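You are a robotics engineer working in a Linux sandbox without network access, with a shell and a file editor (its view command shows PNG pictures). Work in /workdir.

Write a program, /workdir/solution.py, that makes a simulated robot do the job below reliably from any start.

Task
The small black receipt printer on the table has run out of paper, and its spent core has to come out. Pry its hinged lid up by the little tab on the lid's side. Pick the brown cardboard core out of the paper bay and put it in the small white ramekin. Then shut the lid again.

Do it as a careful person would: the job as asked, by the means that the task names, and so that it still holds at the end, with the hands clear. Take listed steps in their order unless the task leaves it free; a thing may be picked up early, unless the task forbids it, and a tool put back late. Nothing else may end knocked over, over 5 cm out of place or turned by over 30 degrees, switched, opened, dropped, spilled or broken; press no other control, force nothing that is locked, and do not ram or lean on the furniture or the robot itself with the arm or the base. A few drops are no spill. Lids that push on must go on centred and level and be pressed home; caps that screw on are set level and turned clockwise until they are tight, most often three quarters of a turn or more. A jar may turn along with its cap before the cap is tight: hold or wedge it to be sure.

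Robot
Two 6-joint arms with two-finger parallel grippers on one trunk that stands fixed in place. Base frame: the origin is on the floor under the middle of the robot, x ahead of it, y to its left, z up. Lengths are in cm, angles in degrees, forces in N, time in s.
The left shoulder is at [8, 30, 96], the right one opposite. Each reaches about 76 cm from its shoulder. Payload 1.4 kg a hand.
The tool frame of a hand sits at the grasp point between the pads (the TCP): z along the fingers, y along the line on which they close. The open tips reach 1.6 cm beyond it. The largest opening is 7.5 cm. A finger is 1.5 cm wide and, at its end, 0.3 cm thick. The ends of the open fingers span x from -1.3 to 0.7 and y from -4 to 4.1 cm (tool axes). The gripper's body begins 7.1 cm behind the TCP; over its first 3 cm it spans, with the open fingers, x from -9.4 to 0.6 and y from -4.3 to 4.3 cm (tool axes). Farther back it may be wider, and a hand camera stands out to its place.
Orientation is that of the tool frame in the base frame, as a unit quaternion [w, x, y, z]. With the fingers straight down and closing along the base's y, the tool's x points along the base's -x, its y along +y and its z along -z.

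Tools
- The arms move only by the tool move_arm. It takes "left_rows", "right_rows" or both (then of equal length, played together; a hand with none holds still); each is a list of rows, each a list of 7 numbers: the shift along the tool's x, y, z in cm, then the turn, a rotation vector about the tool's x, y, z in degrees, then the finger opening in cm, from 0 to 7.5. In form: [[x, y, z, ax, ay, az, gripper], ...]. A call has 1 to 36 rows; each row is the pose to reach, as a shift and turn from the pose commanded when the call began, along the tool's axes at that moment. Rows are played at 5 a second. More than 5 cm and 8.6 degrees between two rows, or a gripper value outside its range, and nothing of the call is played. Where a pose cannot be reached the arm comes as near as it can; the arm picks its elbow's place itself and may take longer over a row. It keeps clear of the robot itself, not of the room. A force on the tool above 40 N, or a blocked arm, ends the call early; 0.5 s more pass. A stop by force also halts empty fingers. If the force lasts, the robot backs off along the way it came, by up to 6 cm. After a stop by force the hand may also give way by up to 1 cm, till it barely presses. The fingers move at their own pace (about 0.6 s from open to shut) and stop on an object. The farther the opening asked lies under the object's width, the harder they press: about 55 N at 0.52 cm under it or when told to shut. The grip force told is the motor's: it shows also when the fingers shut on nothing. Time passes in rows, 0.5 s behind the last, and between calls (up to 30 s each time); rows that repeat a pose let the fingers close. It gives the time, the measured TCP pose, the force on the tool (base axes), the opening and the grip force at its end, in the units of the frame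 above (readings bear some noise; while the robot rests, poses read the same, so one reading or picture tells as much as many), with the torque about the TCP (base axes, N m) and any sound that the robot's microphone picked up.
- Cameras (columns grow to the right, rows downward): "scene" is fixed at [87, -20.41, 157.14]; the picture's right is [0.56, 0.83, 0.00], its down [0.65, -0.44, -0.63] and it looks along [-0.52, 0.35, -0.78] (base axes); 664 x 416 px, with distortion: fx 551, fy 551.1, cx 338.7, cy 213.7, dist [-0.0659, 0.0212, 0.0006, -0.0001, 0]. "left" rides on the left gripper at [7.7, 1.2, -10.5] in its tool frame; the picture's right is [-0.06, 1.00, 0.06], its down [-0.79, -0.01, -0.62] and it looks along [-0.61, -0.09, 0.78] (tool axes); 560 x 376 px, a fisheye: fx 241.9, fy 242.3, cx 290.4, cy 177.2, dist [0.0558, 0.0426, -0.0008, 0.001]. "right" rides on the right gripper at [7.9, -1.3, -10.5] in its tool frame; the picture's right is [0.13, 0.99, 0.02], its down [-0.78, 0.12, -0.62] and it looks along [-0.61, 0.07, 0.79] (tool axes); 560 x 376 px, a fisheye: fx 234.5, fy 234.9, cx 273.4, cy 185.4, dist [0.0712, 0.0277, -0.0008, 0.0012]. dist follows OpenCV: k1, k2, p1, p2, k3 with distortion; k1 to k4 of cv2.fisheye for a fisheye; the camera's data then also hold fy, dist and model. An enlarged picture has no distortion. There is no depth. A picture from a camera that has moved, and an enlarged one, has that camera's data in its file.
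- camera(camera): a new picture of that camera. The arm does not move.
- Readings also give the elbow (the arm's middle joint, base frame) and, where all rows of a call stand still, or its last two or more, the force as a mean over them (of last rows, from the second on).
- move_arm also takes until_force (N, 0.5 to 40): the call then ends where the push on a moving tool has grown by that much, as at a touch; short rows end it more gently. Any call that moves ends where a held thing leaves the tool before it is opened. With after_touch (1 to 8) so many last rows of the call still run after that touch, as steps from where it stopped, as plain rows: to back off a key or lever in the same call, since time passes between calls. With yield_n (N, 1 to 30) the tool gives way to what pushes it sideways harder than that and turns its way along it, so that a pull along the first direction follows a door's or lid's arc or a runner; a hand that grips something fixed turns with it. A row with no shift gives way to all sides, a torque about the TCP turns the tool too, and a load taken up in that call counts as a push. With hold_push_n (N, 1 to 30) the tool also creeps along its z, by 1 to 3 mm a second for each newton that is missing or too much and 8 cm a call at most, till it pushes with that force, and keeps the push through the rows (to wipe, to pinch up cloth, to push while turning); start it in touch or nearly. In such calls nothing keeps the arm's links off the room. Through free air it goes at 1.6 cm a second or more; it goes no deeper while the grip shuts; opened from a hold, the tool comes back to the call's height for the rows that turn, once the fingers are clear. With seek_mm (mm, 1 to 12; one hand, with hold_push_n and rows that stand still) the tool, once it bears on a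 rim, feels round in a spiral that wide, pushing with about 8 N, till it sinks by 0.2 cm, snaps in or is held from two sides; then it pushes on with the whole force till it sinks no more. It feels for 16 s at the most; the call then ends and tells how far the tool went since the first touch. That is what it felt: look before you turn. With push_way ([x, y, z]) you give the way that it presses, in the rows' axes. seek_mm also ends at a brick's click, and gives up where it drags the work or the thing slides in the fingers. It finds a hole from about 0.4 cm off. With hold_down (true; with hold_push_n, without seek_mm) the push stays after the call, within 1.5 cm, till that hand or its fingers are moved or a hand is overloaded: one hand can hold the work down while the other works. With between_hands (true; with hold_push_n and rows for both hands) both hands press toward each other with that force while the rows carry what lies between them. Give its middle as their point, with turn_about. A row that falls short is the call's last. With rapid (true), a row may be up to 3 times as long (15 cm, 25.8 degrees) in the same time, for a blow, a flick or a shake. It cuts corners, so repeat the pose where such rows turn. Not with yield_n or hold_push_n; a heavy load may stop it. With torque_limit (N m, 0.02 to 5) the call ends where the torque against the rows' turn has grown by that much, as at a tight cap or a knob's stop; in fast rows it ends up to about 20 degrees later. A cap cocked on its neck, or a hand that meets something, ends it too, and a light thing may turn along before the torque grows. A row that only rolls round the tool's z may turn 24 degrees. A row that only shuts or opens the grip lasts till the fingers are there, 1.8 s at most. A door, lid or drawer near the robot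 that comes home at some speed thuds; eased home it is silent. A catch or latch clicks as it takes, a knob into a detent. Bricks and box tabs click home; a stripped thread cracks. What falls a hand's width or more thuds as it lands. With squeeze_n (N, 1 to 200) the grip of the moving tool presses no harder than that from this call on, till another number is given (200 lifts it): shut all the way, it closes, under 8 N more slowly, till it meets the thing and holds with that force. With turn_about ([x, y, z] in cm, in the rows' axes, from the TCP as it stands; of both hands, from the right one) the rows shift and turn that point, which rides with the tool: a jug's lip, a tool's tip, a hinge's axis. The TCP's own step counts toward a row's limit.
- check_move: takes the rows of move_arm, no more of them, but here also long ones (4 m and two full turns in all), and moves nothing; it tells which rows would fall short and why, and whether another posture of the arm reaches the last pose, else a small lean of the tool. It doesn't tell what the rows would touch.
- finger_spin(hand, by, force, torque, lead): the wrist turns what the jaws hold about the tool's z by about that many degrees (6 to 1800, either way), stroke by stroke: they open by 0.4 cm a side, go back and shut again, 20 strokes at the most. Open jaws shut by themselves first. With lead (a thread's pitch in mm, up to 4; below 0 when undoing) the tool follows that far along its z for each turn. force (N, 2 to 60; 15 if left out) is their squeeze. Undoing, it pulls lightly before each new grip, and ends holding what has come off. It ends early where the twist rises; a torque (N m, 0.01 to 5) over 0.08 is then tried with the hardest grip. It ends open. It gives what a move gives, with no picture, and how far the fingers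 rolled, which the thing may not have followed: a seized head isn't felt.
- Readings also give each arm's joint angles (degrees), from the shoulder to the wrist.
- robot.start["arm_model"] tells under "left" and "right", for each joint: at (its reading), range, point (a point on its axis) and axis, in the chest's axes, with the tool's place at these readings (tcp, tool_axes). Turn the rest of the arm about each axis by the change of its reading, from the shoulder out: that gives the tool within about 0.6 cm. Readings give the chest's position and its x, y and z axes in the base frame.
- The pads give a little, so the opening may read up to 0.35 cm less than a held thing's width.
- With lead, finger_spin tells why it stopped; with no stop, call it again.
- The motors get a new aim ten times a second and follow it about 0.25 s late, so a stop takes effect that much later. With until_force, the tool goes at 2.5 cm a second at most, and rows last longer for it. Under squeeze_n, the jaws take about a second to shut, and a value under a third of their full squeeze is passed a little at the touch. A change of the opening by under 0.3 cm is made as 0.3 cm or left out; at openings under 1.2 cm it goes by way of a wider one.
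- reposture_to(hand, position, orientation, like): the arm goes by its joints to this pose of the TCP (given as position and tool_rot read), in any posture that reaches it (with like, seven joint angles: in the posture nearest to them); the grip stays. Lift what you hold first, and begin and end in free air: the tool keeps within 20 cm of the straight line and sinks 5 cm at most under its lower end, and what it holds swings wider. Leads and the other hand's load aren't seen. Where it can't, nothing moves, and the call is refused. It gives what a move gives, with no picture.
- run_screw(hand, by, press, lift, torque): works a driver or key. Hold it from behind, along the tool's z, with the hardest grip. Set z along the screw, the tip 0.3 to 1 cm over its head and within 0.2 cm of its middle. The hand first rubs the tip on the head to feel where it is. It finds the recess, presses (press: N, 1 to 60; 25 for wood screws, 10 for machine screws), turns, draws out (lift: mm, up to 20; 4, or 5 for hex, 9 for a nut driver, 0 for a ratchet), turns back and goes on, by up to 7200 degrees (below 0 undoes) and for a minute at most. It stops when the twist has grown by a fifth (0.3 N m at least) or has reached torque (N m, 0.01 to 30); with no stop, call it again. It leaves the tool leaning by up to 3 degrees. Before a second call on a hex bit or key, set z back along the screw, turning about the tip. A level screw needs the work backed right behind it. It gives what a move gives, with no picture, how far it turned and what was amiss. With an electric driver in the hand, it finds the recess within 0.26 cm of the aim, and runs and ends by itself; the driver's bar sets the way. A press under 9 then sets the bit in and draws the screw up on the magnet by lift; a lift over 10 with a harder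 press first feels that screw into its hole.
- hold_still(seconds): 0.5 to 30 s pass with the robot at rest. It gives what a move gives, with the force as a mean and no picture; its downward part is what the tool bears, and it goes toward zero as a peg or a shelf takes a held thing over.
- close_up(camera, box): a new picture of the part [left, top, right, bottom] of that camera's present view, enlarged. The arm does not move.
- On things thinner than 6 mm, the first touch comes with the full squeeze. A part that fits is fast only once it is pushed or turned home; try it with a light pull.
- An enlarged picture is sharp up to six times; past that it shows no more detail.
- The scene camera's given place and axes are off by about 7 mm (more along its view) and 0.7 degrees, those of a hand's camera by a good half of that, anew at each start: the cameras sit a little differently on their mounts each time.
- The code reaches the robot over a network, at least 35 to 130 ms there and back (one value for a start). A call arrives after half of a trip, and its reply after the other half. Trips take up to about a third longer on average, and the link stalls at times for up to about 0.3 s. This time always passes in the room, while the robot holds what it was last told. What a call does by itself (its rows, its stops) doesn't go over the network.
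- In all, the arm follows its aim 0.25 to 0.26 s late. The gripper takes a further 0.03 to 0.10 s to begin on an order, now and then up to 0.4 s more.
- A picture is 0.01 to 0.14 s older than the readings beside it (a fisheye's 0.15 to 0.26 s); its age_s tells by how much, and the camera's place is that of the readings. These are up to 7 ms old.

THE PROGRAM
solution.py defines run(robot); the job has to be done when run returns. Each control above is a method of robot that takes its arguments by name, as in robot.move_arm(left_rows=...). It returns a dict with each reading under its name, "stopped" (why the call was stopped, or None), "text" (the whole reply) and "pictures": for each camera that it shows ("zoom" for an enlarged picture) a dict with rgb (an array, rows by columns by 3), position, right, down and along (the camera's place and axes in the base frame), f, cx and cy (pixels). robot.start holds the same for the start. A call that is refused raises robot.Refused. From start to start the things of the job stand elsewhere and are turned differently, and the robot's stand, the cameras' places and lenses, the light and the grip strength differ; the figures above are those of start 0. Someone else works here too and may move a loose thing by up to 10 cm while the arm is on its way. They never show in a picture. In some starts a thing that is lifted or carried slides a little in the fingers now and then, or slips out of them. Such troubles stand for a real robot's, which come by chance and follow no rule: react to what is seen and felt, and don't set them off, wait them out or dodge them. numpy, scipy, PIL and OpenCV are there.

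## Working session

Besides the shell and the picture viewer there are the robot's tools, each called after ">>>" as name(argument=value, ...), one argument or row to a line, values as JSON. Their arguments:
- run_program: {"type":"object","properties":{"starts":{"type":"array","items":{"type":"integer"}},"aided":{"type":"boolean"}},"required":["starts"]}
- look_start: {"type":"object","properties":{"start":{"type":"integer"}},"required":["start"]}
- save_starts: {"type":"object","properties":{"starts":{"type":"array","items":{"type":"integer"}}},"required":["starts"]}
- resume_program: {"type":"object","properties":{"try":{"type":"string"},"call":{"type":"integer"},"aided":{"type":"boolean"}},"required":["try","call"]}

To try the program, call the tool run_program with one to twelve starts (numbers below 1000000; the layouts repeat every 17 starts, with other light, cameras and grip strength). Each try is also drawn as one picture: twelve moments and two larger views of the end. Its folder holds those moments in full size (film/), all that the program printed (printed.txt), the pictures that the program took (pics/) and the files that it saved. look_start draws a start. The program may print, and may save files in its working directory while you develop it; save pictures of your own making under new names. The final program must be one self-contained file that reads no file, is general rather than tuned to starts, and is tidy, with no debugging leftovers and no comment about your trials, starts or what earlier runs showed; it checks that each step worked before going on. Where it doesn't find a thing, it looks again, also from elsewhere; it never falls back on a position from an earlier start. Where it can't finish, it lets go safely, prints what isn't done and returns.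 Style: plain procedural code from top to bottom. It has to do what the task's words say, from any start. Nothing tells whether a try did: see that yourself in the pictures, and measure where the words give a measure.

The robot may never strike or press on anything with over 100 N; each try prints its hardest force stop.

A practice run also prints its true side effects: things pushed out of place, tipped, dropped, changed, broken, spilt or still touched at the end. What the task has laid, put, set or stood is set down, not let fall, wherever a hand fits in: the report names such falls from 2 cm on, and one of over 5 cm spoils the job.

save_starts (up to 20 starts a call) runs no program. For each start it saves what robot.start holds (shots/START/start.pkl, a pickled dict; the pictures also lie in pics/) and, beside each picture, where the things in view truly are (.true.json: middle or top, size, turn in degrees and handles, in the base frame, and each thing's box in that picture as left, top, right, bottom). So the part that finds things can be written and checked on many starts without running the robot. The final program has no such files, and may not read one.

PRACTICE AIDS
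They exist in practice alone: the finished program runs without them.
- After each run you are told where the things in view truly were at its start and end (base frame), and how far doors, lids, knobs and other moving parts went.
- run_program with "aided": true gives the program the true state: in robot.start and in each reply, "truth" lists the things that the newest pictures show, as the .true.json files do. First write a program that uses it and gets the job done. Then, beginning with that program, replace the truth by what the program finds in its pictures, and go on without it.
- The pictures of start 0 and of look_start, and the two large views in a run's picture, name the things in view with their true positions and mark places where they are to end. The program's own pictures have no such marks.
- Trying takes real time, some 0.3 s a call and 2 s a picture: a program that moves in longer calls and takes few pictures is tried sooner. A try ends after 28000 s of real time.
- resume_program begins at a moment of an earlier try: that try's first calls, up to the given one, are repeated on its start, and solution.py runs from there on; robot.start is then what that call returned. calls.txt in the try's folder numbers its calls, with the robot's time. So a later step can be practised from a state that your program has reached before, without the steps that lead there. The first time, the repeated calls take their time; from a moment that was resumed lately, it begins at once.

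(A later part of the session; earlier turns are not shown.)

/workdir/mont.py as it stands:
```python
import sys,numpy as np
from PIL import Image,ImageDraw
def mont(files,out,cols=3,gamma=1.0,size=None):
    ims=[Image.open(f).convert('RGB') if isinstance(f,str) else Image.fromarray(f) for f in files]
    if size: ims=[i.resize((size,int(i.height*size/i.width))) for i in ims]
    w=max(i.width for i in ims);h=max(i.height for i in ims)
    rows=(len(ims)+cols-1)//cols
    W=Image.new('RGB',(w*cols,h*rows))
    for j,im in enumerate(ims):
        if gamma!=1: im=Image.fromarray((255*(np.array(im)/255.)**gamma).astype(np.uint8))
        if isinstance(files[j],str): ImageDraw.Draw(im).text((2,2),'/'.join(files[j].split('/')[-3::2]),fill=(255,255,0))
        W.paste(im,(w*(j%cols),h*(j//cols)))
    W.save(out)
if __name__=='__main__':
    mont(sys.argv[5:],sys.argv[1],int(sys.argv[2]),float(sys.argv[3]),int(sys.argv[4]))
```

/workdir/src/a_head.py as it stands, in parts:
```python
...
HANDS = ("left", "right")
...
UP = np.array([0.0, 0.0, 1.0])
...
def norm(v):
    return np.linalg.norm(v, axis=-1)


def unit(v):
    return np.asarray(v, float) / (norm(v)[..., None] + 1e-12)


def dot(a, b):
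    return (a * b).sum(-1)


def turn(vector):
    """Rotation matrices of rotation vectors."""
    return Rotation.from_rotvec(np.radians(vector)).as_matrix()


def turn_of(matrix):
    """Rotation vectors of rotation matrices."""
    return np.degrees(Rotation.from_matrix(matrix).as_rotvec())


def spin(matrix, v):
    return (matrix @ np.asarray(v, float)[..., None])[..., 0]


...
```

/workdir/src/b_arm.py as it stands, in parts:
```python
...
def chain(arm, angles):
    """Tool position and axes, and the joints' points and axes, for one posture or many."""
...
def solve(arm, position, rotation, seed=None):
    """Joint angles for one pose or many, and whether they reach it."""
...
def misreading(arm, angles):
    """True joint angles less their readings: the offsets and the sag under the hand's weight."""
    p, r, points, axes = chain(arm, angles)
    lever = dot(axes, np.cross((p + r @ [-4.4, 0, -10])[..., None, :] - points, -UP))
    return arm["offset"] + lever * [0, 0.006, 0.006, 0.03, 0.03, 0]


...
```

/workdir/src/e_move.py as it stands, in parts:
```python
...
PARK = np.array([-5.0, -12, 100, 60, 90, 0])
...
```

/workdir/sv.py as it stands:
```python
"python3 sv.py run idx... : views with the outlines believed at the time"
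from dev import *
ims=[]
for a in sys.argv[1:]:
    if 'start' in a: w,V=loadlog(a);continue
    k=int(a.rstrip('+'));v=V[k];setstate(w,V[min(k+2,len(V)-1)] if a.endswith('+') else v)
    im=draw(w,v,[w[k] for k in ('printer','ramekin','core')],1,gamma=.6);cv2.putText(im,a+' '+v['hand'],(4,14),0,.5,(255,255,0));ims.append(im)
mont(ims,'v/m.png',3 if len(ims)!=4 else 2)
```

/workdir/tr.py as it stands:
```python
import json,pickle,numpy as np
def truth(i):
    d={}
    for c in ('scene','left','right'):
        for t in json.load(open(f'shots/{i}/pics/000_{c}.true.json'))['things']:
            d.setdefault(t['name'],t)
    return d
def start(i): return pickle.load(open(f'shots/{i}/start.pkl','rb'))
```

```bash
cd /workdir && export OMP_NUM_THREADS=1 OPENBLAS_NUM_THREADS=1 && cat > t21.py <<'EOF'
from dev import *
from scipy.optimize import least_squares
def load(run,h):
    A,L=pickle.load(open(f'runs/{run}/ba.pkl','rb'));a=A[h];L=[l for l in L if l[0]==h]
    rd=np.array([l[1] for l in L]);q=rd.copy()
    for _ in range(3): q=rd-(misreading(a,q)-a['offset'])
    return dict(a=a,q=q,C=np.array([l[2] for l in L]),R=np.array([l[3] for l in L]),sd=np.array([l[4] for l in L]),C0=np.array([l[5][0] for l in L]),R0=np.array([l[5][1] for l in L]),Cg=np.array([l[6][0] for l in L]),Rg=np.array([l[6][1] for l in L]))
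if __name__=='__main__':
    D=load(*sys.argv[1:3]);a=D['a'];print(a['offset'],a['base'],a['mount'])
    for k,q in enumerate(D['q']):
        Rt=D['R'][k]@a['eye_axes'].T;p=D['C'][k]-Rt@a['eye'];R0=D['R0'][k]@a['eye_axes'].T;p0=D['C0'][k]-R0@a['eye'];pr,rr=chain(a,q)[:2]
        print(k,q.round(),'sd %.2f'%D['sd'][k][:3].max(),'true-model',(p-p0).round(1),turn_of(Rt@R0.T).round(1),' true-read',(p-pr+a['base']).round(1),turn_of(Rt@rr.T).round(1))
EOF
python3 t21.py 014_start11 left
```

```text
[-0.21  0.14  0.02 -5.93 -1.19 -0.74] [-2.24  0.22  0.55] [-0.01  0.02 -0.02  0.03 -0.09 -0.18]
0 [ 22.   8.  93.  44.  76. -19.] sd 0.04 true-model [-0.1 -0.1  0. ] [ 0.1 -0.2  0.3]  true-read [-0.4 -0.7  1.3] [-2.4 -4.9 -0.7]
1 [ 53.  25.  79.  50. 123.   3.] sd 0.04 true-model [-0.1 -0.2 -0.3] [ 0.5 -0.1 -0. ]  true-read [-1.1 -1.7  0.4] [-4.  -2.4 -0.9]
2 [28. 33. 60. 60. 87. 31.] sd 0.04 true-model [ 0.  -0.1 -0.2] [ 0.4 -0.2  0.1]  true-read [-0.3 -0.9  0.8] [-2.6 -4.5 -0.7]
3 [14. 31. 72. 51. 65. 69.] sd 0.04 true-model [-0.2 -0.2 -0.1] [ 0.3 -0.2  0.1]  true-read [-0.7 -0.4  1. ] [-1.6 -5.3 -0.6]
4 [ 10.   2. 146. -27.  61.  82.] sd 0.04 true-model [ 0.1 -0.2 -0.1] [ 0.3 -0.4 -0. ]  true-read [-1.5 -0.2  1.8] [-0.7 -5.7 -1. ]
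5 [ 3. 39. 70. 51. 42. 24.] sd 0.04 true-model [ 0.1 -0.2  0. ] [ 0.1 -0.2  0.2]  true-read [-0.5  0.   0.6] [-1.  -5.9 -0.3]
6 [ 16.  39.  52.  66.  62. -29.] sd 0.04 true-model [ 0.6  0.1 -0.3] [0.1 0.2 0.6]  true-read [ 0.5 -0.3  0.6] [-2.2 -4.8 -0.1]
7 [ 26.  -9.  95.  66.  75. -23.] sd 0.05 true-model [-0.1 -0.4 -0.1] [ 0.  -0.3  0.2]  true-read [-0.4 -1.3  1.1] [-3.1 -4.8 -0.7]
8 [  22.   28.   92.   27.   60. -103.] sd 0.04 true-model [-0.2 -0.2  0. ] [ 0.2  0.  -0.2]  true-read [-0.9 -0.8  1.7] [-2.4 -4.7 -1.1]
9 [15. 45. 74. 18. 37. 16.] sd 0.03 true-model [ 0.  -0.1  0. ] [ 0.3 -0.2  0. ]  true-read [-1.  -0.1  1.1] [-1.7 -5.4 -0.7]
10 [ 10.  21.  57.  75.  52. -38.] sd 0.05 true-model [-0.3 -0.4 -0. ] [ 0.  -0.3  0.1]  true-read [-0.4 -0.6  1.1] [-1.8 -5.6 -0.6]
11 [ 5. 13. 74. 79. 66. 96.] sd 0.08 true-model [-0.3 -0.2 -0. ] [ 0.2 -0.3  0.2]  true-read [-0.7 -0.3  1.1] [-1.1 -5.7 -0.4]
12 [ 49.   7.  76.  68. 131. 108.] sd 0.05 true-model [-0.3 -0.1 -0.3] [ 0.6 -0.1  0.3]  true-read [-1.4 -1.5  1. ] [-3.5 -2.7 -0.5]
13 [ 55.   0. 120.  27. 149.  37.] sd 0.06 true-model [ 0.1 -0.1 -0.2] [ 0.6 -0.2  0.2]  true-read [-1.3 -1.3  0.6] [-3.8 -2.3 -0.7]
14 [ 27. -14. 129.   5.  86.  68.] sd 0.05 true-model [-0.1 -0.2  0. ] [ 0.4 -0.5  0. ]  true-read [-1.5 -0.6  2.1] [-2.  -5.1 -1. ]
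15 [ 23.  35. 110. -28.  87.  36.] sd 0.04 true-model [ 0.2 -0.1 -0.1] [ 0.4 -0.4 -0.1]  true-read [-1.2 -0.3  1.9] [-1.6 -5.1 -1.2]
16 [-14.  29. 116. -30.  31. 108.] sd 0.04 true-model [-0.1 -0.3  0.2] [ 0.3 -0.4 -0.1]  true-read [-2.3  0.   1.5] [ 1.5 -5.8 -0.9]
17 [-33.  18. 121.  27.  24.  37.] sd 0.06 true-model [ 0.1 -0.3  0.2] [-0.1 -0.8  0.3]  true-read [-1.3  0.6  0.8] [ 2.4 -6.2  0.2]
18 [-32.  40. 102.  78.  34.  85.] sd 0.06 true-model [-0.  -0.   0.1] [ 0.1 -0.7  0.6]  true-read [-1.3  0.8 -0.1] [ 2.7 -6.5  1.2]
19 [-12. -13. 119.  71.  50.  95.] sd 0.06 true-model [-0.2 -0.1 -0. ] [ 0.2 -0.5  0.5]  true-read [-0.7  0.4  0.9] [ 0.6 -6.4  0.2]
20 [-17. -12. 116.  31.  33. -61.] sd 0.08 true-model [-0.3 -0.4  0.2] [-0.  -0.6 -0.2]  true-read [-1.2  0.1  2. ] [ 1.  -6.2 -1. ]
21 [ -24.   26.   82.   64.   26. -106.] sd 0.07 true-model [-0.2 -0.3  0.4] [-0.3 -0.6  0. ]  true-read [-0.8  0.6  1.4] [ 1.1 -6.3 -0.3]
22 [ -8.  59.  30.  62.  25. -95.] sd 0.10 true-model [ 0.4  0.1 -0.8] [-0.3  0.5  0.7]  true-read [-0.3  0.6  0.4] [-0.2 -5.2  0.1]
23 [-1. 77. 35. 67. 41. 94.] sd 0.14 true-model [0.8 0.8 0.2] [1.  0.7 1.1]  true-read [-0.1  1.1  0.7] [ 0.2 -5.   0.8]
24 [ -2.  76.  55.  -9.  33. 110.] sd 0.05 true-model [ 0.8  0.2 -0.3] [0.3 0.2 0.3]  true-read [-1.4  0.6  0.9] [ 0.3 -5.2 -0.5]
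25 [ 50.  65.  37.  77. 157. 104.] sd 0.03 true-model [ 0.1  0.2 -0.3] [0.7 0.1 0.5]  true-read [-1.1 -0.9 -0.3] [-3.8 -2.1  0.4]
26 [ 45.  42.  36.  74.  99. -52.] sd 0.05 true-model [ 0.7 -0.2 -0.6] [0.4 0.4 0.2]  true-read [-0.  -1.7  0.4] [-3.8 -2.6 -0.8]
27 [ 51.  19.  74.  78. 117. -99.] sd 0.05 true-model [-0.2 -0.2 -0.3] [0.4 0.4 0.5]  true-read [-1.3 -1.8  0.2] [-4.3 -1.8 -0.1]
28 [ 45.  35.  98.  18. 139. -36.] sd 0.03 true-model [ 0.1 -0.1 -0.3] [ 0.4 -0.  -0.2]  true-read [-1.  -1.   0.3] [-3.7 -2.7 -1.1]
29 [ 43. -14. 127.  24. 142. -94.] sd 0.05 true-model [-0.2 -0.3 -0.2] [ 0.2  0.  -0. ]  true-read [-1.5 -1.   0.9] [-3.6 -2.9 -1. ]
30 [ 54.  37. 126. -26. 152. 102.] sd 0.06 true-model [ 0.3  0.1 -0.3] [ 0.7 -0.2  0.2]  true-read [-1.3 -0.7  1.1] [-3.5 -2.4 -0.7]
31 [  -7.   35.  120.  -28.   41. -109.] sd 0.05 true-model [-0.2 -0.4  0.2] [ 0.1 -0.3 -0.4]  true-read [-1.6 -0.1  2.3] [ 0.5 -5.7 -1.4]
32 [ 52.  78.  43. -18. 152. -83.] sd 0.06 true-model [ 0.8  0.4 -0.4] [ 0.9 -0.1  0.5]  true-read [-1.   0.3  0.6] [-2.6 -2.8 -0.7]
```

```bash
cd /workdir && export OMP_NUM_THREADS=1 OPENBLAS_NUM_THREADS=1 && cat > t22.py <<'EOF'
from t21 import *
SZ=dict(offset=6,base=3,mount=6,tilt=3,sag=6,gain=6,lash=6,len=4,ecc=12,glash=6,flex=2,sag2=2)
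def model(D,P):
    a=dict(D['a']);q=D['q'];a['base']=P['base'];a['offset']=P['offset']
    pts=a['points'].copy();tcp=a['tcp'].copy()
    for k,j in enumerate((1,2,3,4)):
        d=unit(a['points'][j+1]-a['points'][j])*P['len'][k];pts[j+1:]+=d;tcp+=d
    a['points'],a['tcp']=pts,tcp
    p,r,points,axes=chain(a,q+P['offset']);com=p+r@[-4.4,0,-10];lever=dot(axes,np.cross(com[:,None]-points,-UP))
    dq=np.sign(np.diff(q,axis=0,prepend=[PARK]))
    t=q+misreading(a,q)+P['sag']*lever*[.02,.02,.02,.1,.1,.1]+P['gain']*(q-a['at'])/100+P['lash']*dq+P['ecc'][:6]*np.sin(np.radians(q))+P['ecc'][6:]*np.cos(np.radians(q))+P['glash']*np.tanh(lever/1)
    D['t'],D['lever'],D['dq'],D['aa']=t,lever,dq,a
    p,r=chain(a,t)[:2];T=turn(P['tilt']+P['flex'][0]*np.cross(com-a['points'][0],-UP)/50);p=spin(T,p-a['points'][0])+a['points'][0];r=T@r@turn(P['mount'][3:])
    return p+r@(a['eye']+P['mount'][:3]),r@a['eye_axes']
def fitm(D,keys):
    keys=('offset','base','mount')+keys
    def unp(x):
        P={k:np.zeros(n) for k,n in SZ.items()}
        for k in keys: P[k],x=x[:SZ[k]],x[SZ[k]:]
        return P
    def res(x):
        P=unp(x);C,R=model(D,P);return np.concatenate([np.column_stack([(D['C']-C)/.05,turn_of(D['R']@np.swapaxes(R,1,2))/.08]).ravel(),x/3,P['mount']/[.1,.1,.1,.4,.4,.4]])
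    s=least_squares(res,np.zeros(sum(SZ[k] for k in keys)),loss='soft_l1');e=s.fun[:6*len(D['q'])].reshape(-1,6)*np.repeat([.05,.08],3)
    return unp(s.x),e
if __name__=='__main__':
  for run in ('014_start11','014_start2','014_start9'):
    for h in HANDS:
        D=load(run,h);o=[]
        for keys in [(),('tilt',)]+[('tilt',k) for k in ('sag','gain','lash','len','ecc','glash','flex')]:
            P,e=fitm(D,keys);o.append('%s %.2f/%.2f'%(keys[-1] if keys else '-',np.sqrt((e[:,:3]**2).sum(1).mean()),np.sqrt((e[:,3:]**2).sum(1).mean())))
            if keys==('tilt',):P0=P
        print(run,h,' | '.join(o));print('    ',P0['offset'],P0['base'],P0['tilt'])
EOF
python3 t22.py
```

```text
014_start11 left - 0.45/0.52 | tilt 0.42/0.42 | sag 0.38/0.37 | gain 0.38/0.35 | lash 0.40/0.38 | len 0.39/0.42 | ecc 0.37/0.34 | glash 0.42/0.42 | flex 0.38/0.37
     [-0.32  0.29 -0.11 -5.53 -1.77 -0.57] [-2.29 -0.02  0.31] [ 0.54 -0.65  0.32]
014_start11 right - 0.23/0.54 | tilt 0.20/0.26 | sag 0.20/0.22 | gain 0.19/0.22 | lash 0.18/0.24 | len 0.19/0.26 | ecc 0.19/0.21 | glash 0.20/0.23 | flex 0.20/0.24
     [ 0.34  0.3  -0.18  2.5   2.41  3.79] [ 1.02 -0.11 -0.64] [ 0.45 -0.83  0.34]
014_start2 left - 0.30/0.46 | tilt 0.26/0.29 | sag 0.26/0.27 | gain 0.26/0.27 | lash 0.24/0.26 | len 0.26/0.29 | ecc 0.25/0.25 | glash 0.26/0.27 | flex 0.26/0.28
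     [ 0.18  0.94 -0.14  2.72  1.56  1.75] [ 1.06 -0.08 -0.11] [ 0.13 -1.16 -0.18]
014_start2 right - 0.26/0.70 | tilt 0.13/0.22 | sag 0.13/0.19 | gain 0.13/0.20 | lash 0.13/0.18 | len 0.12/0.22 | ecc 0.13/0.19 | glash 0.13/0.19 | flex 0.13/0.21
     [ 0.13  0.63  0.16 -0.86  0.52  0.94] [-0.19 -0.14 -0.18] [ 0.11 -1.3   0.13]
014_start9 left - 0.32/0.35 | tilt 0.29/0.27 | sag 0.29/0.23 | gain 0.28/0.22 | lash 0.29/0.25 | len 0.27/0.27 | ecc 0.27/0.21 | glash 0.30/0.26 | flex 0.29/0.24
     [-0.12  0.25  0.07  4.   -1.05 -0.45] [ 1.75  0.2  -0.41] [ 0.21 -0.65  0.12]
014_start9 right - 0.18/0.41 | tilt 0.15/0.20 | sag 0.14/0.18 | gain 0.14/0.16 | lash 0.14/0.17 | len 0.15/0.20 | ecc 0.14/0.16 | glash 0.14/0.17 | flex 0.15/0.19
     [-0.07  0.2   0.26 -1.63 -0.41  1.35] [-0.54 -0.18 -0.04] [ 0.02 -0.72 -0.07]
```

```bash
cd /workdir && export OMP_NUM_THREADS=1 OPENBLAS_NUM_THREADS=1 && cat > t23.py <<'EOF'
from t22 import *
D=load(*sys.argv[1:3]);a=D['a'];P,e=fitm(D,('tilt','sag','lash'));print(P['offset'],P['sag'],P['lash'],P['mount'])
p,r,points,axes=chain(a,D['q']);g=np.einsum('ni,nij->nj',D['Cg']-p+a['base'],r);g-=np.median(g,0)
for k,q in enumerate(D['q']):
    J=np.concatenate([np.radians(np.cross(axes[k],D['C'][k]-points[k])),axes[k]],1).T
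    print(k,q.round(),'fk',norm(g[k]).round(2),'res',e[k,:3].round(1),(e[k,:3]@r[k]).round(1),e[k,3:].round(1),'dq',np.linalg.solve(J,e[k]).round(1),D['lever'][k][3:].round())
EOF
python3 t23.py 014_start11 left
```

```text
[-0.32 -0.5   0.3  -5.48 -1.74 -0.58] [-0.    0.86 -0.25 -0.1   0.35  0.2 ] [-0.14 -0.    0.03 -0.01  0.02 -0.01] [-0.1   0.03 -0.04  0.08 -0.29 -0.02]
0 [ 22.   8.  93.  44.  76. -19.] fk 0.02 res [-0.1  0.   0. ] [ 0.  -0.  -0.1] [0.  0.1 0.1] dq [ 0.  -0.1  0.1  0.1  0.   0. ] [ 9.  1. -0.]
1 [ 53.  25.  79.  50. 123.   3.] fk 0.01 res [-0.2 -0.1 -0. ] [ 0.1 -0.2 -0.1] [ 0.1 -0.  -0.2] dq [ 0.3 -0.1  0.2  0.1  0.1  0.2] [ 7. -3. -0.]
2 [28. 33. 60. 60. 87. 31.] fk 0.04 res [ 0.   0.1 -0.1] [-0.   0.1  0.1] [0.1 0.1 0.1] dq [-0.1  0.   0.2 -0.1  0.1 -0.1] [ 8.  0. -0.]
3 [14. 31. 72. 51. 65. 69.] fk 0.03 res [-0.1 -0.1  0. ] [ 0.1  0.1 -0. ] [ 0.  -0.  -0.1] dq [ 0.1 -0.3  0.4 -0.1  0.1  0. ] [ 7.  3. -0.]
4 [ 10.   2. 146. -27.  61.  82.] fk 0.03 res [ 0.1 -0.   0. ] [-0.1 -0.1  0.1] [ 0.  0. -0.] dq [ 0.   0.3 -0.3  0.1  0.   0. ] [12.  1. -0.]
5 [ 3. 39. 70. 51. 42. 24.] fk 0.03 res [ 0.1 -0.  -0. ] [-0.1 -0.   0.1] [ 0.1 -0.  -0.1] dq [ 0.1  0.3 -0.5  0.2  0.1 -0.1] [ 5.  5. -0.]
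6 [ 16.  39.  52.  66.  62. -29.] fk 0.01 res [ 0.6  0.1 -0.2] [-0.1  0.6  0.2] [0.  0.3 0.2] dq [-0.4  2.1 -2.9  1.3 -0.1 -0.1] [ 6.  3. -0.]
7 [ 26.  -9.  95.  66.  75. -23.] fk 0.03 res [ 0.1 -0.1 -0. ] [-0.1 -0.   0.1] [-0.1  0.1 -0.1] dq [ 0.1  0.2 -0.1 -0.1 -0.1  0.1] [ 8.  2. -0.]
8 [  22.   28.   92.   27.   60. -103.] fk 0.05 res [-0.1 -0.   0.1] [-0.1 -0.  -0.1] [-0.  -0.  -0.1] dq [ 0.1 -0.3  0.3  0.   0.   0. ] [8. 3. 0.]
9 [15. 45. 74. 18. 37. 16.] fk 0.03 res [-0.   0.   0.1] [-0.  -0.1 -0.1] [ 0.1 -0.1 -0. ] dq [-0.  -0.1 -0.1  0.3  0.  -0.1] [ 9.  3. -0.]
10 [ 10.  21.  57.  75.  52. -38.] fk 0.02 res [-0.1 -0.  -0.1] [ 0.1 -0.1  0.1] [ 0.  -0.   0.1] dq [ 0.1 -0.4  0.9 -0.5  0.1  0.1] [ 7.  4. -0.]
11 [ 5. 13. 74. 79. 66. 96.] fk 0.03 res [-0.1  0.1 -0. ] [-0.1  0.1 -0. ] [-0.  0. -0.] dq [-0.1 -0.2  0.3 -0.  -0.1 -0.1] [4. 3. 0.]
12 [ 49.   7.  76.  68. 131. 108.] fk 0.04 res [-0.2 -0.  -0. ] [ 0.1  0.1 -0.1] [ 0.1  0.1 -0.1] dq [ 0.3 -0.1  0.   0.3  0.1  0.3] [ 7. -3. -0.]
13 [ 55.   0. 120.  27. 149.  37.] fk 0.02 res [-0. -0. -0.] [ 0. -0. -0.] [0.1 0.  0.1] dq [ 0.1  0.1 -0.1  0.3  0.1  0.3] [ 7. -4. -0.]
14 [ 27. -14. 129.   5.  86.  68.] fk 0.03 res [0.  0.  0.2] [-0.1 -0.1 -0.1] [-0.  -0.   0.1] dq [-0.1 -0.2 -0.3  0.4 -0.   0. ] [13.  0. -0.]
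15 [ 23.  35. 110. -28.  87.  36.] fk 0.05 res [ 0.1 -0.   0. ] [-0.  -0.   0.1] [-0.1 -0.1 -0. ] dq [ 0.   0.1 -0.1 -0.1 -0.   0. ] [13.  0. -0.]
16 [-14.  29. 116. -30.  31. 108.] fk 0.05 res [ 0.  -0.1  0.1] [ 0.1 -0.   0.1] [ 0.1 -0.2 -0.1] dq [ 0.2 -0.1 -0.1 -0.1  0.1  0. ] [10.  2. -0.]
17 [-33.  18. 121.  27.  24.  37.] fk 0.02 res [ 0.1 -0.  -0. ] [-0.  -0.   0.1] [-0.1 -0.2 -0. ] dq [ 0.2  0.1  0.  -0.6 -0.1  0.5] [ 3.  6. -0.]
18 [-32.  40. 102.  78.  34.  85.] fk 0.03 res [-0.1 -0.1 -0.2] [-0.2 -0.   0.1] [ 0.1 -0.3 -0.1] dq [ 0.   0.2  0.2 -0.6 -0.1 -0.2] [-6.  5.  0.]
19 [-12. -13. 119.  71.  50.  95.] fk 0.04 res [0.  0.1 0. ] [-0. -0. -0.] [ 0.  0. -0.] dq [-0.1  0.1 -0.1  0.1  0.  -0.2] [2. 4. 0.]
20 [-17. -12. 116.  31.  33. -61.] fk 0.05 res [0. 0. 0.] [ 0.  0. -0.] [ 0. -0. -0.] dq [-0.1  0.1 -0.1  0.1 -0.1 -0.2] [ 8.  4. -0.]
21 [ -24.   26.   82.   64.   26. -106.] fk 0.06 res [ 0.  -0.   0.1] [-0.1  0.  -0. ] [-0.1 -0.1 -0.1] dq [-0.   0.  -0.1  0.2 -0.2 -0.2] [ 3.  6. -0.]
22 [ -8.  59.  30.  62.  25. -95.] fk 0.03 res [ 0.5  0.1 -1. ] [ 1.  -0.2  0.5] [-0.1  0.5  0.5] dq [ 0.1  1.7 -1.  -1.4  0.2  1.3] [ 6.  5. -0.]
23 [-1. 77. 35. 67. 41. 94.] fk 0.06 res [0.7 0.3 0.3] [ 0.  -0.8 -0.4] [0.7 0.7 0.5] dq [-0.4  3.5 -8.1  5.2  0.7  0.1] [1. 5. 0.]
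24 [ -2.  76.  55.  -9.  33. 110.] fk 0.04 res [ 0.7  0.1 -0.2] [-0.5 -0.5  0.3] [-0.   0.1  0.3] dq [-0.1  2.3 -4.4  2.1  0.1  0.2] [10.  2.  0.]
25 [ 50.  65.  37.  77. 157. 104.] fk 0.03 res [-0.1 -0.   0.1] [-0.   0.  -0.1] [ 0.  -0.1 -0.1] dq [ 0.1 -0.3  0.3  0.1  0.1  0.2] [ 1. -6. -0.]
26 [ 45.  42.  36.  74.  99. -52.] fk 0.05 res [ 0.8  0.1 -0.2] [0.3 0.6 0.5] [-0.   0.3  0.3] dq [-0.8  2.5 -4.   1.7 -0.5 -0.4] [ 8. -1.  0.]
27 [ 51.  19.  74.  78. 117. -99.] fk 0.03 res [-0.1 -0.1  0. ] [-0.1  0.1 -0.1] [-0.   0.2  0.1] dq [ 0.2  0.2 -0.5  0.5 -0.1  0.3] [ 3. -3.  0.]
28 [ 45.  35.  98.  18. 139. -36.] fk 0.05 res [-0.1  0.  -0. ] [ 0.1 -0.  -0. ] [-0.  -0.1  0. ] dq [ 0.  -0.1  0.3 -0.2  0.1  0. ] [ 7. -4.  0.]
29 [ 43. -14. 127.  24. 142. -94.] fk 0.02 res [-0.   0.1 -0. ] [ 0. -0.  0.] [-0.1  0.1  0.2] dq [-0.1  0.  -0.1  0.4  0.   0.3] [ 9. -3.  0.]
30 [ 54.  37. 126. -26. 152. 102.] fk 0.01 res [-0.1 -0.  -0. ] [ 0.   0.  -0.1] [-0.  0. -0.] dq [ 0.1 -0.   0.   0.1 -0.   0.1] [ 8. -4. -0.]
31 [  -7.   35.  120.  -28.   41. -109.] fk 0.07 res [-0.1 -0.2  0.1] [-0.2  0.1  0. ] [ 0.  -0.1 -0.1] dq [ 0.2 -0.2  0.3 -0.2  0.   0.1] [10.  3.  0.]
32 [ 52.  78.  43. -18. 152. -83.] fk 0.01 res [0.2 0.2 0.1] [0.2 0.1 0.2] [-0.2 -0.   0.7] dq [-0.4  0.3 -1.   0.8  0.3  0.3] [11. -1.  0.]
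```

```bash
cd /workdir && export OMP_NUM_THREADS=1 OPENBLAS_NUM_THREADS=1 && cat > t23.py <<'EOF'
from t22 import *
for run in ('014_start11','014_start2','014_start9'):
  for h in HANDS:
    D=load(run,h);a=D['a'];P,e=fitm(D,('tilt','sag','lash'));print(run,h,P['offset'],'sag',P['sag'],'lash',P['lash'],P['tilt'])
    p,r,points,axes=chain(a,D['q']);mom=(points[:,2,0]+points[:,3,0]+points[:,5,0]+p[:,0])/4
    for k,q in enumerate(D['q']):
        if norm(e[k,:3])>.35 or mom[k]>np.sort(mom)[-4]: print('   ',k,q.round(),p[k].round(),mom[k].round(),'sd %.2f'%D['sd'][k][:3].max(),'res',e[k,:3].round(1),e[k,3:].round(1))
EOF
python3 t23.py; grep '!!' runs/014_start*/notes.txt | cut -c1-200 | head
```

```text
014_start11 left [-0.32 -0.5   0.3  -5.48 -1.74 -0.58] sag [-0.    0.86 -0.25 -0.1   0.35  0.2 ] lash [-0.14 -0.    0.03 -0.01  0.02 -0.01] [ 0.44 -0.77  0.32]
    6 [ 16.  39.  52.  66.  62. -29.] [49. 11. 99.] 41.0 sd 0.04 res [ 0.6  0.1 -0.2] [0.  0.3 0.2]
    22 [ -8.  59.  30.  62.  25. -95.] [ 63.  25. 101.] 50.0 sd 0.10 res [ 0.5  0.1 -1. ] [-0.1  0.5  0.5]
    23 [-1. 77. 35. 67. 41. 94.] [57. 16. 84.] 50.0 sd 0.14 res [0.7 0.3 0.3] [0.7 0.7 0.5]
    24 [ -2.  76.  55.  -9.  33. 110.] [66. 17. 86.] 53.0 sd 0.05 res [ 0.7  0.1 -0.2] [-0.   0.1  0.3]
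    26 [ 45.  42.  36.  74.  99. -52.] [ 44.  -1. 106.] 33.0 sd 0.05 res [ 0.8  0.1 -0.2] [-0.   0.3  0.3]
014_start11 right [ 0.31  0.07 -0.2   2.57  2.34  3.8 ] sag [-0.    0.5   0.31 -0.12  0.61  0.13] lash [-0.14 -0.04 -0.02 -0.02 -0.    0.01] [ 0.56 -1.16  0.32]
    10 [ 8. 55. 28. 63. 36. 88.] [ 59.  -6. 109.] 50.0 sd 0.05 res [-0.2 -0.3 -0.2] [ 0.   0.4 -0.3]
    12 [ -17.   51.   70.   31.   23. -109.] [ 65. -34.  90.] 50.0 sd 0.11 res [-0.  -0.2  0.3] [-0.1 -0.1 -0. ]
    31 [-10.  59.  78. -29.  21. 102.] [ 64. -22.  94.] 52.0 sd 0.05 res [-0.   0.1  0. ] [ 0.  -0.2  0. ]
    32 [-19.  80.  28.  57.  20. -20.] [ 62. -33.  83.] 53.0 sd 0.13 res [-0.4  0.  -0. ] [ 0.1  0.1 -0.2]
014_start2 left [0.14 0.74 0.03 2.74 1.44 1.75] sag [ 0.    0.36 -0.21  0.07  0.48  0.01] lash [-0.11 -0.03 -0.02 -0.01 -0.05 -0.04] [ 0.04 -1.37 -0.14]
    10 [  4.  43.  52.  39.  44. -92.] [ 67.  16. 104.] 51.0 sd 0.08 res [0.1 0.1 0.1] [ 0. -0. -0.]
    11 [ -3.  34.  88.   7.  23. -78.] [62. 19. 98.] 47.0 sd 0.06 res [0.  0.2 0. ] [-0.   0.1 -0. ]
    16 [15. 76. 34. 38. 41. 12.] [60.  2. 83.] 54.0 sd 0.03 res [-1.  -0.7 -0.2] [ 0.1  0.6 -1. ]
014_start2 right [ 0.13  0.37  0.46 -0.9   0.51  0.96] sag [-0.    0.48 -0.45  0.16  0.44  0.01] lash [-0.11 -0.04  0.01 -0.03  0.02 -0.03] [ 0.18 -1.52  0.13]
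    22 [  10.   52.   30.   82.   70. -108.] [ 59. -19.  99.] 48.0 sd 0.06 res [ 0.1 -0.1  0. ] [ 0.   0.2 -0.1]
    23 [16. 47. 57. 51. 65. -3.] [54. -9. 92.] 46.0 sd 0.03 res [ 0.1 -0.  -0.1] [-0.  -0.1 -0. ]
    24 [-22.  78.  31.  80.  37.  51.] [ 56. -34.  85.] 49.0 sd 0.06 res [-0.   0.1 -0. ] [-0.2 -0.1  0.1]
    25 [-34.  72.  36.  77.  40. -94.] [ 54. -50.  81.] 45.0 sd 0.30 res [ 0.  -0.4  0.1] [0.1 0.1 0.1]
014_start9 left [-0.15 -0.31  0.08  4.14 -1.16 -0.45] sag [-0.    0.63  0.15 -0.09  0.31  0.03] lash [-0.11 -0.03 -0.02  0.02  0.    0.01] [ 0.19 -0.77  0.15]
    21 [16. 46. 64. 35. 40.  1.] [55.  4. 94.] 48.0 sd 0.04 res [-0.1  0.1  0.2] [ 0.  -0.1 -0. ]
    23 [ 51.  61.  26.  44. 115. -53.] [ 56. -13. 100.] 41.0 sd 0.05 res [-0.5  0.1 -0.2] [-0.   0.2 -0. ]
    24 [36. 53. 32. 52. 81. 76.] [ 54. -12. 102.] 44.0 sd 0.04 res [-0.6  0.1 -0.1] [-0.   0.3 -0.1]
    30 [   8.   71.   39.   16.   25. -101.] [73.  7. 91.] 58.0 sd 0.13 res [ 0.1 -0.6 -0.2] [-0.1  0.3 -0.4]
    31 [-5. 75. 32. 74. 31.  8.] [57. 20. 86.] 53.0 sd 0.07 res [-1.  -0.2 -0.2] [-0.2  0.3 -0.2]
014_start9 right [-0.06 -0.04  0.52 -1.78 -0.42  1.38] sag [ 0.    0.45 -0.32  0.24  0.25 -0.33] lash [-0.1   0.01  0.06  0.05 -0.05 -0.01] [ 0.08 -0.92 -0.06]
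    12 [  4.  45.  36.  70.  51. -89.] [ 60. -19. 104.] 47.0 sd 0.05 res [-0.1  0.  -0.1] [ 0.   0.2 -0.1]
    21 [-37.  26. 123.  -2.  31. -65.] [ 45. -45.  85.] 32.0 sd 0.17 res [0.3 0.3 0.1] [-0.2 -0.1  0. ]
    24 [-11.  55. 100. -35.  22.  82.] [ 55. -23.  87.] 45.0 sd 0.05 res [ 0.   0.1 -0. ] [-0.1 -0.   0. ]
    26 [-22.  78.  32.  79.  38.  51.] [ 56. -34.  85.] 49.0 sd 0.04 res [ 0. -0.  0.] [ 0.1 -0.   0.1]
```

```bash
cd /workdir && export OMP_NUM_THREADS=1 OPENBLAS_NUM_THREADS=1 && cat > t23.py <<'EOF'
from t22 import *
rows=[]
for run in ('014_start11','014_start2','014_start9'):
  for h in HANDS:
    D=load(run,h);a=dict(D['a']);P,e=fitm(D,('tilt','sag','lash'));a['base']=np.zeros(3)
    C1,R1=model(D,P);t=D['t'];P0=dict(P,base=np.zeros(3),tilt=np.zeros(3));C0,R0=model(D,P0);tw=np.column_stack([C1-C0,turn_of(R1@np.swapaxes(R0,1,2))])
    a['range']=np.array([[-200,-200,0,-200,-200,-200],[200]*6]);a['offset']=np.zeros(6)
    Rt=R1@a['eye_axes'].T@turn(P['mount'][3:]).T;Rm=D['R']@a['eye_axes'].T@turn(P['mount'][3:]).T
    qt=solve(a,D['C']-D['R']@a['eye_axes'].T@(a['eye']+P['mount'][:3]),Rm,t)[0]
    p,r,points,axes=chain(a,qt)
    for k,q in enumerate(D['q']):
        J=np.concatenate([np.radians(np.cross(axes[k],D['C'][k]-points[k])),axes[k]],1).T;dq=np.linalg.solve(J,tw[k])
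        s=1+e[k]@tw[k]/(tw[k]@tw[k]);rows.append((abs(dq).max(),'%s %s %d %s need %s got %s s %.2f |tw| %.1f rest %.2f'%(run[9:],h[0],k,qt[k].round(),dq.round(1),(qt[k]-t[k]).round(1),s,norm(tw[k]),norm(e[k]-(s-1)*tw[k]))))
for m,s in sorted(rows)[::-1][:26]:print('%.1f'%m,s)
EOF
python3 t23.py
```

```text
1109628196.4 9 l 31 [-5. 85. 14. 87. 31.  8.] need [-1.00e-01  5.42e+08 -1.11e+09  5.67e+08  1.00e-01  0.00e+00] got [  0.    9.2 -18.5   8.8  -0.1   0.1] s 0.44 |tw| 2.0 rest 0.29
18378.6 11 r 32 [-18.  88.  14.  65.  22. -15.] need [     0.6   8978.  -18378.6   9398.4     -0.8      1.4] got [  0.5   7.1 -14.7   5.3  -0.9   1.6] s 0.83 |tw| 1.9 rest 0.34
1719.9 9 l 23 [ 49.  69.  14.  54. 113. -54.] need [   -1.4   840.9 -1719.9   878.     -0.4    -1.6] got [ -1.1   6.8 -12.8   5.3  -0.3  -1.2] s 0.72 |tw| 1.9 rest 0.25
66.9 9 l 30 [   8.   88.    7.   35.   24. -101.] need [ -0.5 -32.9  66.9 -33.8  -0.1  -1.1] got [  0.   16.  -32.3  15.5   0.2   0.2] s 0.91 |tw| 2.1 rest 0.78
31.0 9 l 24 [35. 59. 22. 61. 80. 75.] need [ -1.2  15.8 -31.   14.9  -0.2  -1.2] got [ -0.9   5.5 -10.3   4.6  -0.2  -0.9] s 0.66 |tw| 1.9 rest 0.19
21.3 2 l 17 [ 50.  65.  21.  50. 114. -54.] need [ -0.3  10.  -21.3   9.9   0.4  -1.2] got [ 0.   4.3 -9.8  4.1  0.4 -1. ] s 0.96 |tw| 1.8 rest 0.46
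21.0 2 l 16 [16. 80. 27. 45. 43. 13.] need [ -0.    9.1 -21.   11.    0.3  -0.5] got [ 1.1  2.8 -7.6  4.2  0.3 -0.3] s 0.57 |tw| 2.1 rest 1.47
19.2 11 r 10 [ 8. 59. 22. 69. 38. 92.] need [ -0.1   9.3 -19.2   8.9  -0.5  -0.2] got [-0.4  3.  -6.2  2.5 -0.6 -0.2] s 0.68 |tw| 1.5 rest 0.48
15.8 11 l 23 [-2. 69. 49. 56. 41. 94.] need [-0.3 -8.9 15.8 -7.6  0.4 -0. ] got [-0.7 -8.1 13.3 -5.3  1.1  0. ] s 0.77 |tw| 2.5 rest 1.28
13.5 11 l 22 [ -9.  50.  48.  47.  24. -95.] need [-0.5 -8.7 13.5 -4.9  0.2 -0.8] got [-0.4 -9.4 17.6 -9.   0.5  0.6] s 0.66 |tw| 2.7 rest 0.99
11.4 11 l 24 [ -3.  72.  64. -18.  32. 109.] need [-0.4 -6.4 11.4 -5.1  0.1 -0.7] got [-0.5 -4.8  8.4 -3.8  0.3 -0.5] s 0.72 |tw| 2.5 rest 0.48
10.7 9 l 6 [ 15.  45.  44.  74.  61. -30.] need [ -0.7   6.  -10.7   4.4   0.2  -0.7] got [-0.8  5.1 -9.   3.5  0.3 -0.8] s 1.02 |tw| 1.9 rest 0.14
9.5 9 l 21 [15. 50. 56. 44. 39. -1.] need [-0.7  5.1 -9.5  4.6  0.  -1.1] got [-0.8  4.4 -8.6  4.4  0.  -1.2] s 0.99 |tw| 2.0 rest 0.19
9.3 11 l 6 [ 16.  35.  60.  58.  61. -29.] need [ 0.8 -6.8  9.3 -3.6  1.1  0.8] got [ 0.5 -5.2  7.6 -3.   1.   0.7] s 0.75 |tw| 2.5 rest 0.37
9.2 2 l 15 [24. 44. 36. 54. 43. 60.] need [ 0.1  4.  -9.2  4.5  0.4 -0.7] got [ 0.1  3.5 -8.1  3.8  0.4 -0.7] s 1.05 |tw| 1.6 rest 0.10
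8.5 11 l 26 [ 46.  39.  42.  67.  99. -51.] need [ 2.2 -5.6  8.5 -2.9  2.1  1.7] got [ 1.3 -4.1  6.6 -2.3  1.6  1.3] s 0.68 |tw| 2.5 rest 0.44
8.4 9 l 5 [ 3. 45. 60. 59. 42. 23.] need [-0.4  4.6 -8.4  3.3  0.2 -0.4] got [-0.3  4.3 -7.6  2.8  0.2 -0.4] s 1.00 |tw| 1.9 rest 0.05
8.3 11 l 32 [ 53.  74.  52. -28. 152. -84.] need [ 1.4 -4.2  8.3 -5.4  1.8 -1.3] got [ 1.  -4.6  8.8 -5.3  2.1 -1. ] s 0.96 |tw| 2.2 rest 0.75
7.8 11 l 5 [ 3. 34. 79. 43. 41. 23.] need [ 0.1 -6.   7.8 -2.7  0.6  0.3] got [ 0.1 -5.9  7.9 -2.9  0.7  0.2] s 0.96 |tw| 2.5 rest 0.12
7.7 2 l 18 [ 43.  59.  36.  57. 121.  71.] need [-0.3  3.3 -7.7  2.9  0.6 -1. ] got [-0.4  2.9 -6.9  2.5  0.6 -1.1] s 0.99 |tw| 1.8 rest 0.12
7.6 11 l 9 [15. 39. 82.  9. 37. 16.] need [ 0.6 -5.4  7.6 -2.9  1.1  0.2] got [ 0.6 -5.7  8.  -3.   1.1  0. ] s 1.03 |tw| 2.3 rest 0.13
7.1 9 l 2 [27. 39. 52. 66. 86. 29.] need [-1.1  4.3 -7.1  2.3  0.1 -1. ] got [-1.1  3.8 -6.3  1.8  0.3 -1.1] s 1.07 |tw| 1.9 rest 0.24
7.1 2 l 10 [  5.  47.  45.  45.  46. -90.] need [ 0.2  2.8 -7.1  3.   0.2 -0. ] got [ 0.1  2.7 -7.1  3.2  0.1 -0.2] s 1.06 |tw| 2.1 rest 0.18
6.8 11 l 3 [14. 26. 80. 44. 65. 69.] need [ 0.8 -5.7  6.8 -2.   1.1  0.7] got [ 0.9 -6.1  7.6 -2.5  1.1  0.7] s 1.06 |tw| 2.5 rest 0.11
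6.7 11 l 2 [29. 28. 67. 52. 87. 31.] need [ 1.6 -5.3  6.7 -1.9  1.7  1.2] got [ 1.4 -5.6  7.6 -2.4  1.7  1.1] s 0.99 |tw| 2.4 rest 0.22
6.7 11 l 13 [ 58.  -1. 121.  28. 150.  42.] need [ 3.8 -1.4 -0.1  6.7  2.9  6. ] got [ 3.8 -1.6  0.2  6.2  3.1  5.6] s 1.02 |tw| 2.3 rest 0.12
```

```bash
cd /workdir && export OMP_NUM_THREADS=1 OPENBLAS_NUM_THREADS=1 && cat > t23.py <<'EOF'
from t22 import *
for run in ('014_start11','014_start2','014_start9'):
  for h in HANDS:
    D=load(run,h);P,e=fitm(D,('tilt','sag','lash'));good=norm(e[:,:3])<.28
    dq=D['dq'];D={k:(v[good] if isinstance(v,np.ndarray) else v) for k,v in D.items()}
    for keys in (('tilt',),('tilt','sag'),('tilt','flex'),('tilt','gain')):
        P,e=fitm(D,keys);a=D['a'];D1=dict(D,q=np.array([a['at'],[0,27,93,60,90,0],[20,45,80,30,90,0],[20,45,70,65,90,20]]));C,R=model(D1,P);p=C-R@a['eye_axes'].T@(a['eye']+P['mount'][:3])
        print(run[9:],h[0],keys[-1],'%.3f %.3f'%(np.sqrt((e[:,:3]**2).sum(1).mean()),np.sqrt((e[:,3:]**2).sum(1).mean())),P['offset'],P['tilt'],P[keys[-1]] if len(keys)>1 else (p-chain(a,D1['q'])[0]+a['base']).ravel().round(1))
EOF
python3 t23.py; grep -n -E "core|moved|take|grip|set" runs/013_start2/notes.txt | cut -c1-200
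```

```text
11 l tilt 0.121 0.187 [-0.3   0.29 -0.19 -5.48 -1.76 -0.6 ] [ 0.52 -0.65  0.3 ] [-0.  -0.1  0.1 -0.  -0.1  0.1 -0.3 -0.6  0.8 -0.2 -0.7 -0. ]
11 l sag 0.120 0.163 [-0.29 -0.25  0.01 -5.44 -1.76 -0.6 ] [ 0.51 -0.66  0.29] [-0.    0.51 -0.07 -0.05 -0.   -0.04]
11 l flex 0.121 0.162 [-0.39 -0.22 -0.01 -5.48 -1.77 -0.6 ] [ 0.47 -0.72  0.2 ] [0.53 0.  ]
11 l gain 0.113 0.152 [-0.28  0.19 -0.03 -5.5  -1.77 -0.6 ] [ 0.51 -0.68  0.28] [-0.2   0.22 -0.22 -0.03 -0.04  0.  ]
11 r tilt 0.155 0.221 [ 0.34  0.25 -0.1   2.49  2.38  3.81] [ 0.43 -0.85  0.34] [-0.  -0.1 -0.2  0.  -0.1 -0.2 -0.  -0.3 -0.6  0.1 -0.4 -0.2]
11 r sag 0.143 0.195 [ 0.33 -0.08 -0.11  2.57  2.34  3.81] [ 0.5  -1.06  0.33] [-0.    0.48  0.32 -0.15  0.37 -0.05]
11 r flex 0.150 0.202 [ 0.15 -0.16  0.03  2.51  2.38  3.81] [ 0.47 -0.97  0.53] [0.45 0.  ]
11 r gain 0.140 0.196 [0.35 0.35 0.12 2.4  2.32 3.82] [ 0.52 -1.12  0.35] [-0.17  0.14 -0.26 -0.04 -0.38  0.01]
2 l tilt 0.127 0.193 [ 0.17  0.88 -0.09  2.75  1.55  1.74] [ 0.13 -1.19 -0.17] [-0.2  0.   0.2 -0.1  0.   0.2 -0.1  0.5 -0.5 -0.   0.4  0. ]
2 l sag 0.119 0.160 [0.17 0.64 0.16 2.72 1.45 1.72] [ 0.03 -1.39 -0.17] [-0.    0.36 -0.22  0.1   0.5  -0.04]
2 l flex 0.122 0.182 [-0.32  0.51 -0.    2.78  1.55  1.74] [ 0.09 -1.23 -0.67] [0.34 0.  ]
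2 l gain 0.120 0.165 [0.17 0.94 0.01 2.76 1.44 1.74] [ 0.07 -1.35 -0.17] [-0.02  0.32  0.04 -0.02 -0.34 -0.04]
2 r tilt 0.121 0.213 [ 0.12  0.62  0.17 -0.86  0.51  0.94] [ 0.1  -1.29  0.12] [-0.  -0.1 -0.1 -0.  -0.1 -0.1 -0.1 -0.   0.  -0.  -0.  -0.1]
2 r sag 0.111 0.183 [ 0.13  0.39  0.44 -0.9   0.5   0.94] [ 0.18 -1.5   0.12] [ 0.    0.39 -0.35  0.16  0.4  -0.01]
2 r flex 0.119 0.203 [ 0.41  0.32  0.22 -0.83  0.51  0.93] [ 0.13 -1.35 -0.16] [0.34 0.  ]
2 r gain 0.113 0.194 [ 0.13  0.71  0.2  -0.84  0.5   0.94] [ 0.16 -1.48  0.13] [-0.08  0.22  0.   -0.08 -0.31 -0.03]
9 l tilt 0.150 0.204 [-0.13  0.1   0.25  3.93 -1.06 -0.45] [ 0.23 -0.65  0.13] [-0.   0.1  0.  -0.   0.   0.  -0.   0.9 -0.8  0.1  0.7 -0. ]
9 l sag 0.145 0.190 [-0.14 -0.19  0.19  4.01 -1.09 -0.47] [ 0.16 -0.74  0.14] [ 0.    0.35  0.32 -0.13  0.23  0.1 ]
9 l flex 0.148 0.202 [-0.35 -0.22  0.38  3.94 -1.04 -0.43] [ 0.19 -0.72 -0.1 ] [0.32 0.  ]
9 l gain 0.140 0.184 [-0.12  0.2   0.36  3.92 -1.16 -0.46] [ 0.16 -0.85  0.12] [-0.29  0.03 -0.22  0.   -0.35 -0.01]
9 r tilt 0.138 0.204 [-0.07  0.23  0.22 -1.62 -0.4   1.35] [ 0.04 -0.72 -0.07] [-0.1 -0.  -0.1 -0.1 -0.  -0.1 -0.2 -0.   0.1 -0.1  0.1 -0.1]
9 r sag 0.126 0.181 [-0.07 -0.04  0.62 -1.73 -0.42  1.35] [ 0.09 -0.89 -0.07] [ 0.    0.37 -0.49  0.22  0.3  -0.3 ]
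9 r flex 0.138 0.188 [-0.21 -0.12  0.32 -1.6  -0.39  1.34] [ 0.07 -0.77  0.07] [0.36 0.  ]
9 r gain 0.128 0.157 [-0.06  0.36  0.32 -1.69 -0.44  1.34] [ 0.1  -0.96 -0.06] [-0.28  0.03 -0.29 -0.19 -0.37 -0.09]
3: 60.3 c38 v18 cpu 15 moved? 0.25 0.17 [0. 0. 0.] | P[58.0, -15.7, 81.1] -93.0 L-0.0 R[53.6, 7.2, 77.1] C[61.0, -15.8, 79.9] 0
7:112.2 c70 v21 cpu 17 moved? 0.31 0.25 [ 0.  -0.5  0. ] | P[58.0, -15.9, 81.1] -94.0 L54.9 R[53.6, 7.2, 77.1] C[61.1, -16.0, 79.9] 0
12:156.2 c87 v25 cpu 20 core [np.float64(0.45), np.float64(0.02)] [ 61.3  -16.13  76.06  -0.03   0.     7.6    1.  ] | P[58.0, -15.9, 81.1] -94.0 L92.4 R[53.6, 7.2, 77.1] C[61.1, -16.0, 79.9] 0
13:156.2 c87 v25 cpu 21 take right 35 5.80 [ 10.26  54.31  64.56  30.77  71.34 -28.99] | P[58.0, -15.9, 81.1] -94.0 L92.4 R[53.6, 7.2, 77.1] C[61.1, -16.0, 79.9] 0
14:165.0 c91 v26 cpu 22 moved? 0.43 0.20 [-0.5  0.   0. ] | P[58.0, -15.9, 81.1] -94.0 L92.4 R[53.6, 7.2, 77.1] C[61.1, -16.0, 79.9] 0
15:171.9 c95 v26 cpu 22 grip 2.02 7.80 | P[58.0, -15.9, 81.0] -94.0 L92.4 R[53.6, 7.2, 77.1] C[61.5, -16.3, 79.9] 1
16:182.6 c101 v27 cpu 22 moved? 0.28 0.02 [-0.5  0.   0. ] | P[58.0, -15.9, 81.1] -94.0 L92.4 R[53.6, 7.2, 77.1] C[53.4, 6.6, 84.4] 1
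17:186.9 c105 v27 cpu 22 set [ 0.01 -0.    0.08] | P[58.0, -15.9, 81.1] -94.0 L92.4 R[53.6, 7.2, 77.1] C[53.9, 6.9, 79.3] 1
20:208.1 c115 v29 cpu 23 core [np.float64(0.03), np.float64(0.24)] [53.27  6.7  75.85  0.04  0.04  8.17  0.98] | P[58.0, -15.9, 81.1] -94.0 L92.4 R[53.6, 7.2, 77.1] C[53.9, 6.8, 79.3] 0
22:213.4 c117 v30 cpu 24 moved? 0.08 0.16 [-3.  -2.5  0. ] | P[58.0, -15.9, 81.1] -94.0 L92.4 R[53.6, 7.2, 77.1] C[53.9, 6.8, 79.3] 0
28:252.4 c132 v35 cpu 29 moved? 0.07 0.16 [-3.  -2.5  0. ] | P[58.0, -15.9, 81.1] -94.0 L92.4 R[53.6, 7.2, 77.1] C[53.9, 6.8, 79.3] 0
```

```bash
cd /workdir && export OMP_NUM_THREADS=1 OPENBLAS_NUM_THREADS=1 && python3 sv.py 013_start2 23+ 24+ 25 26 27+ 28+ 013_start11 26+ 27+ 28
```

```text
(no output)
```

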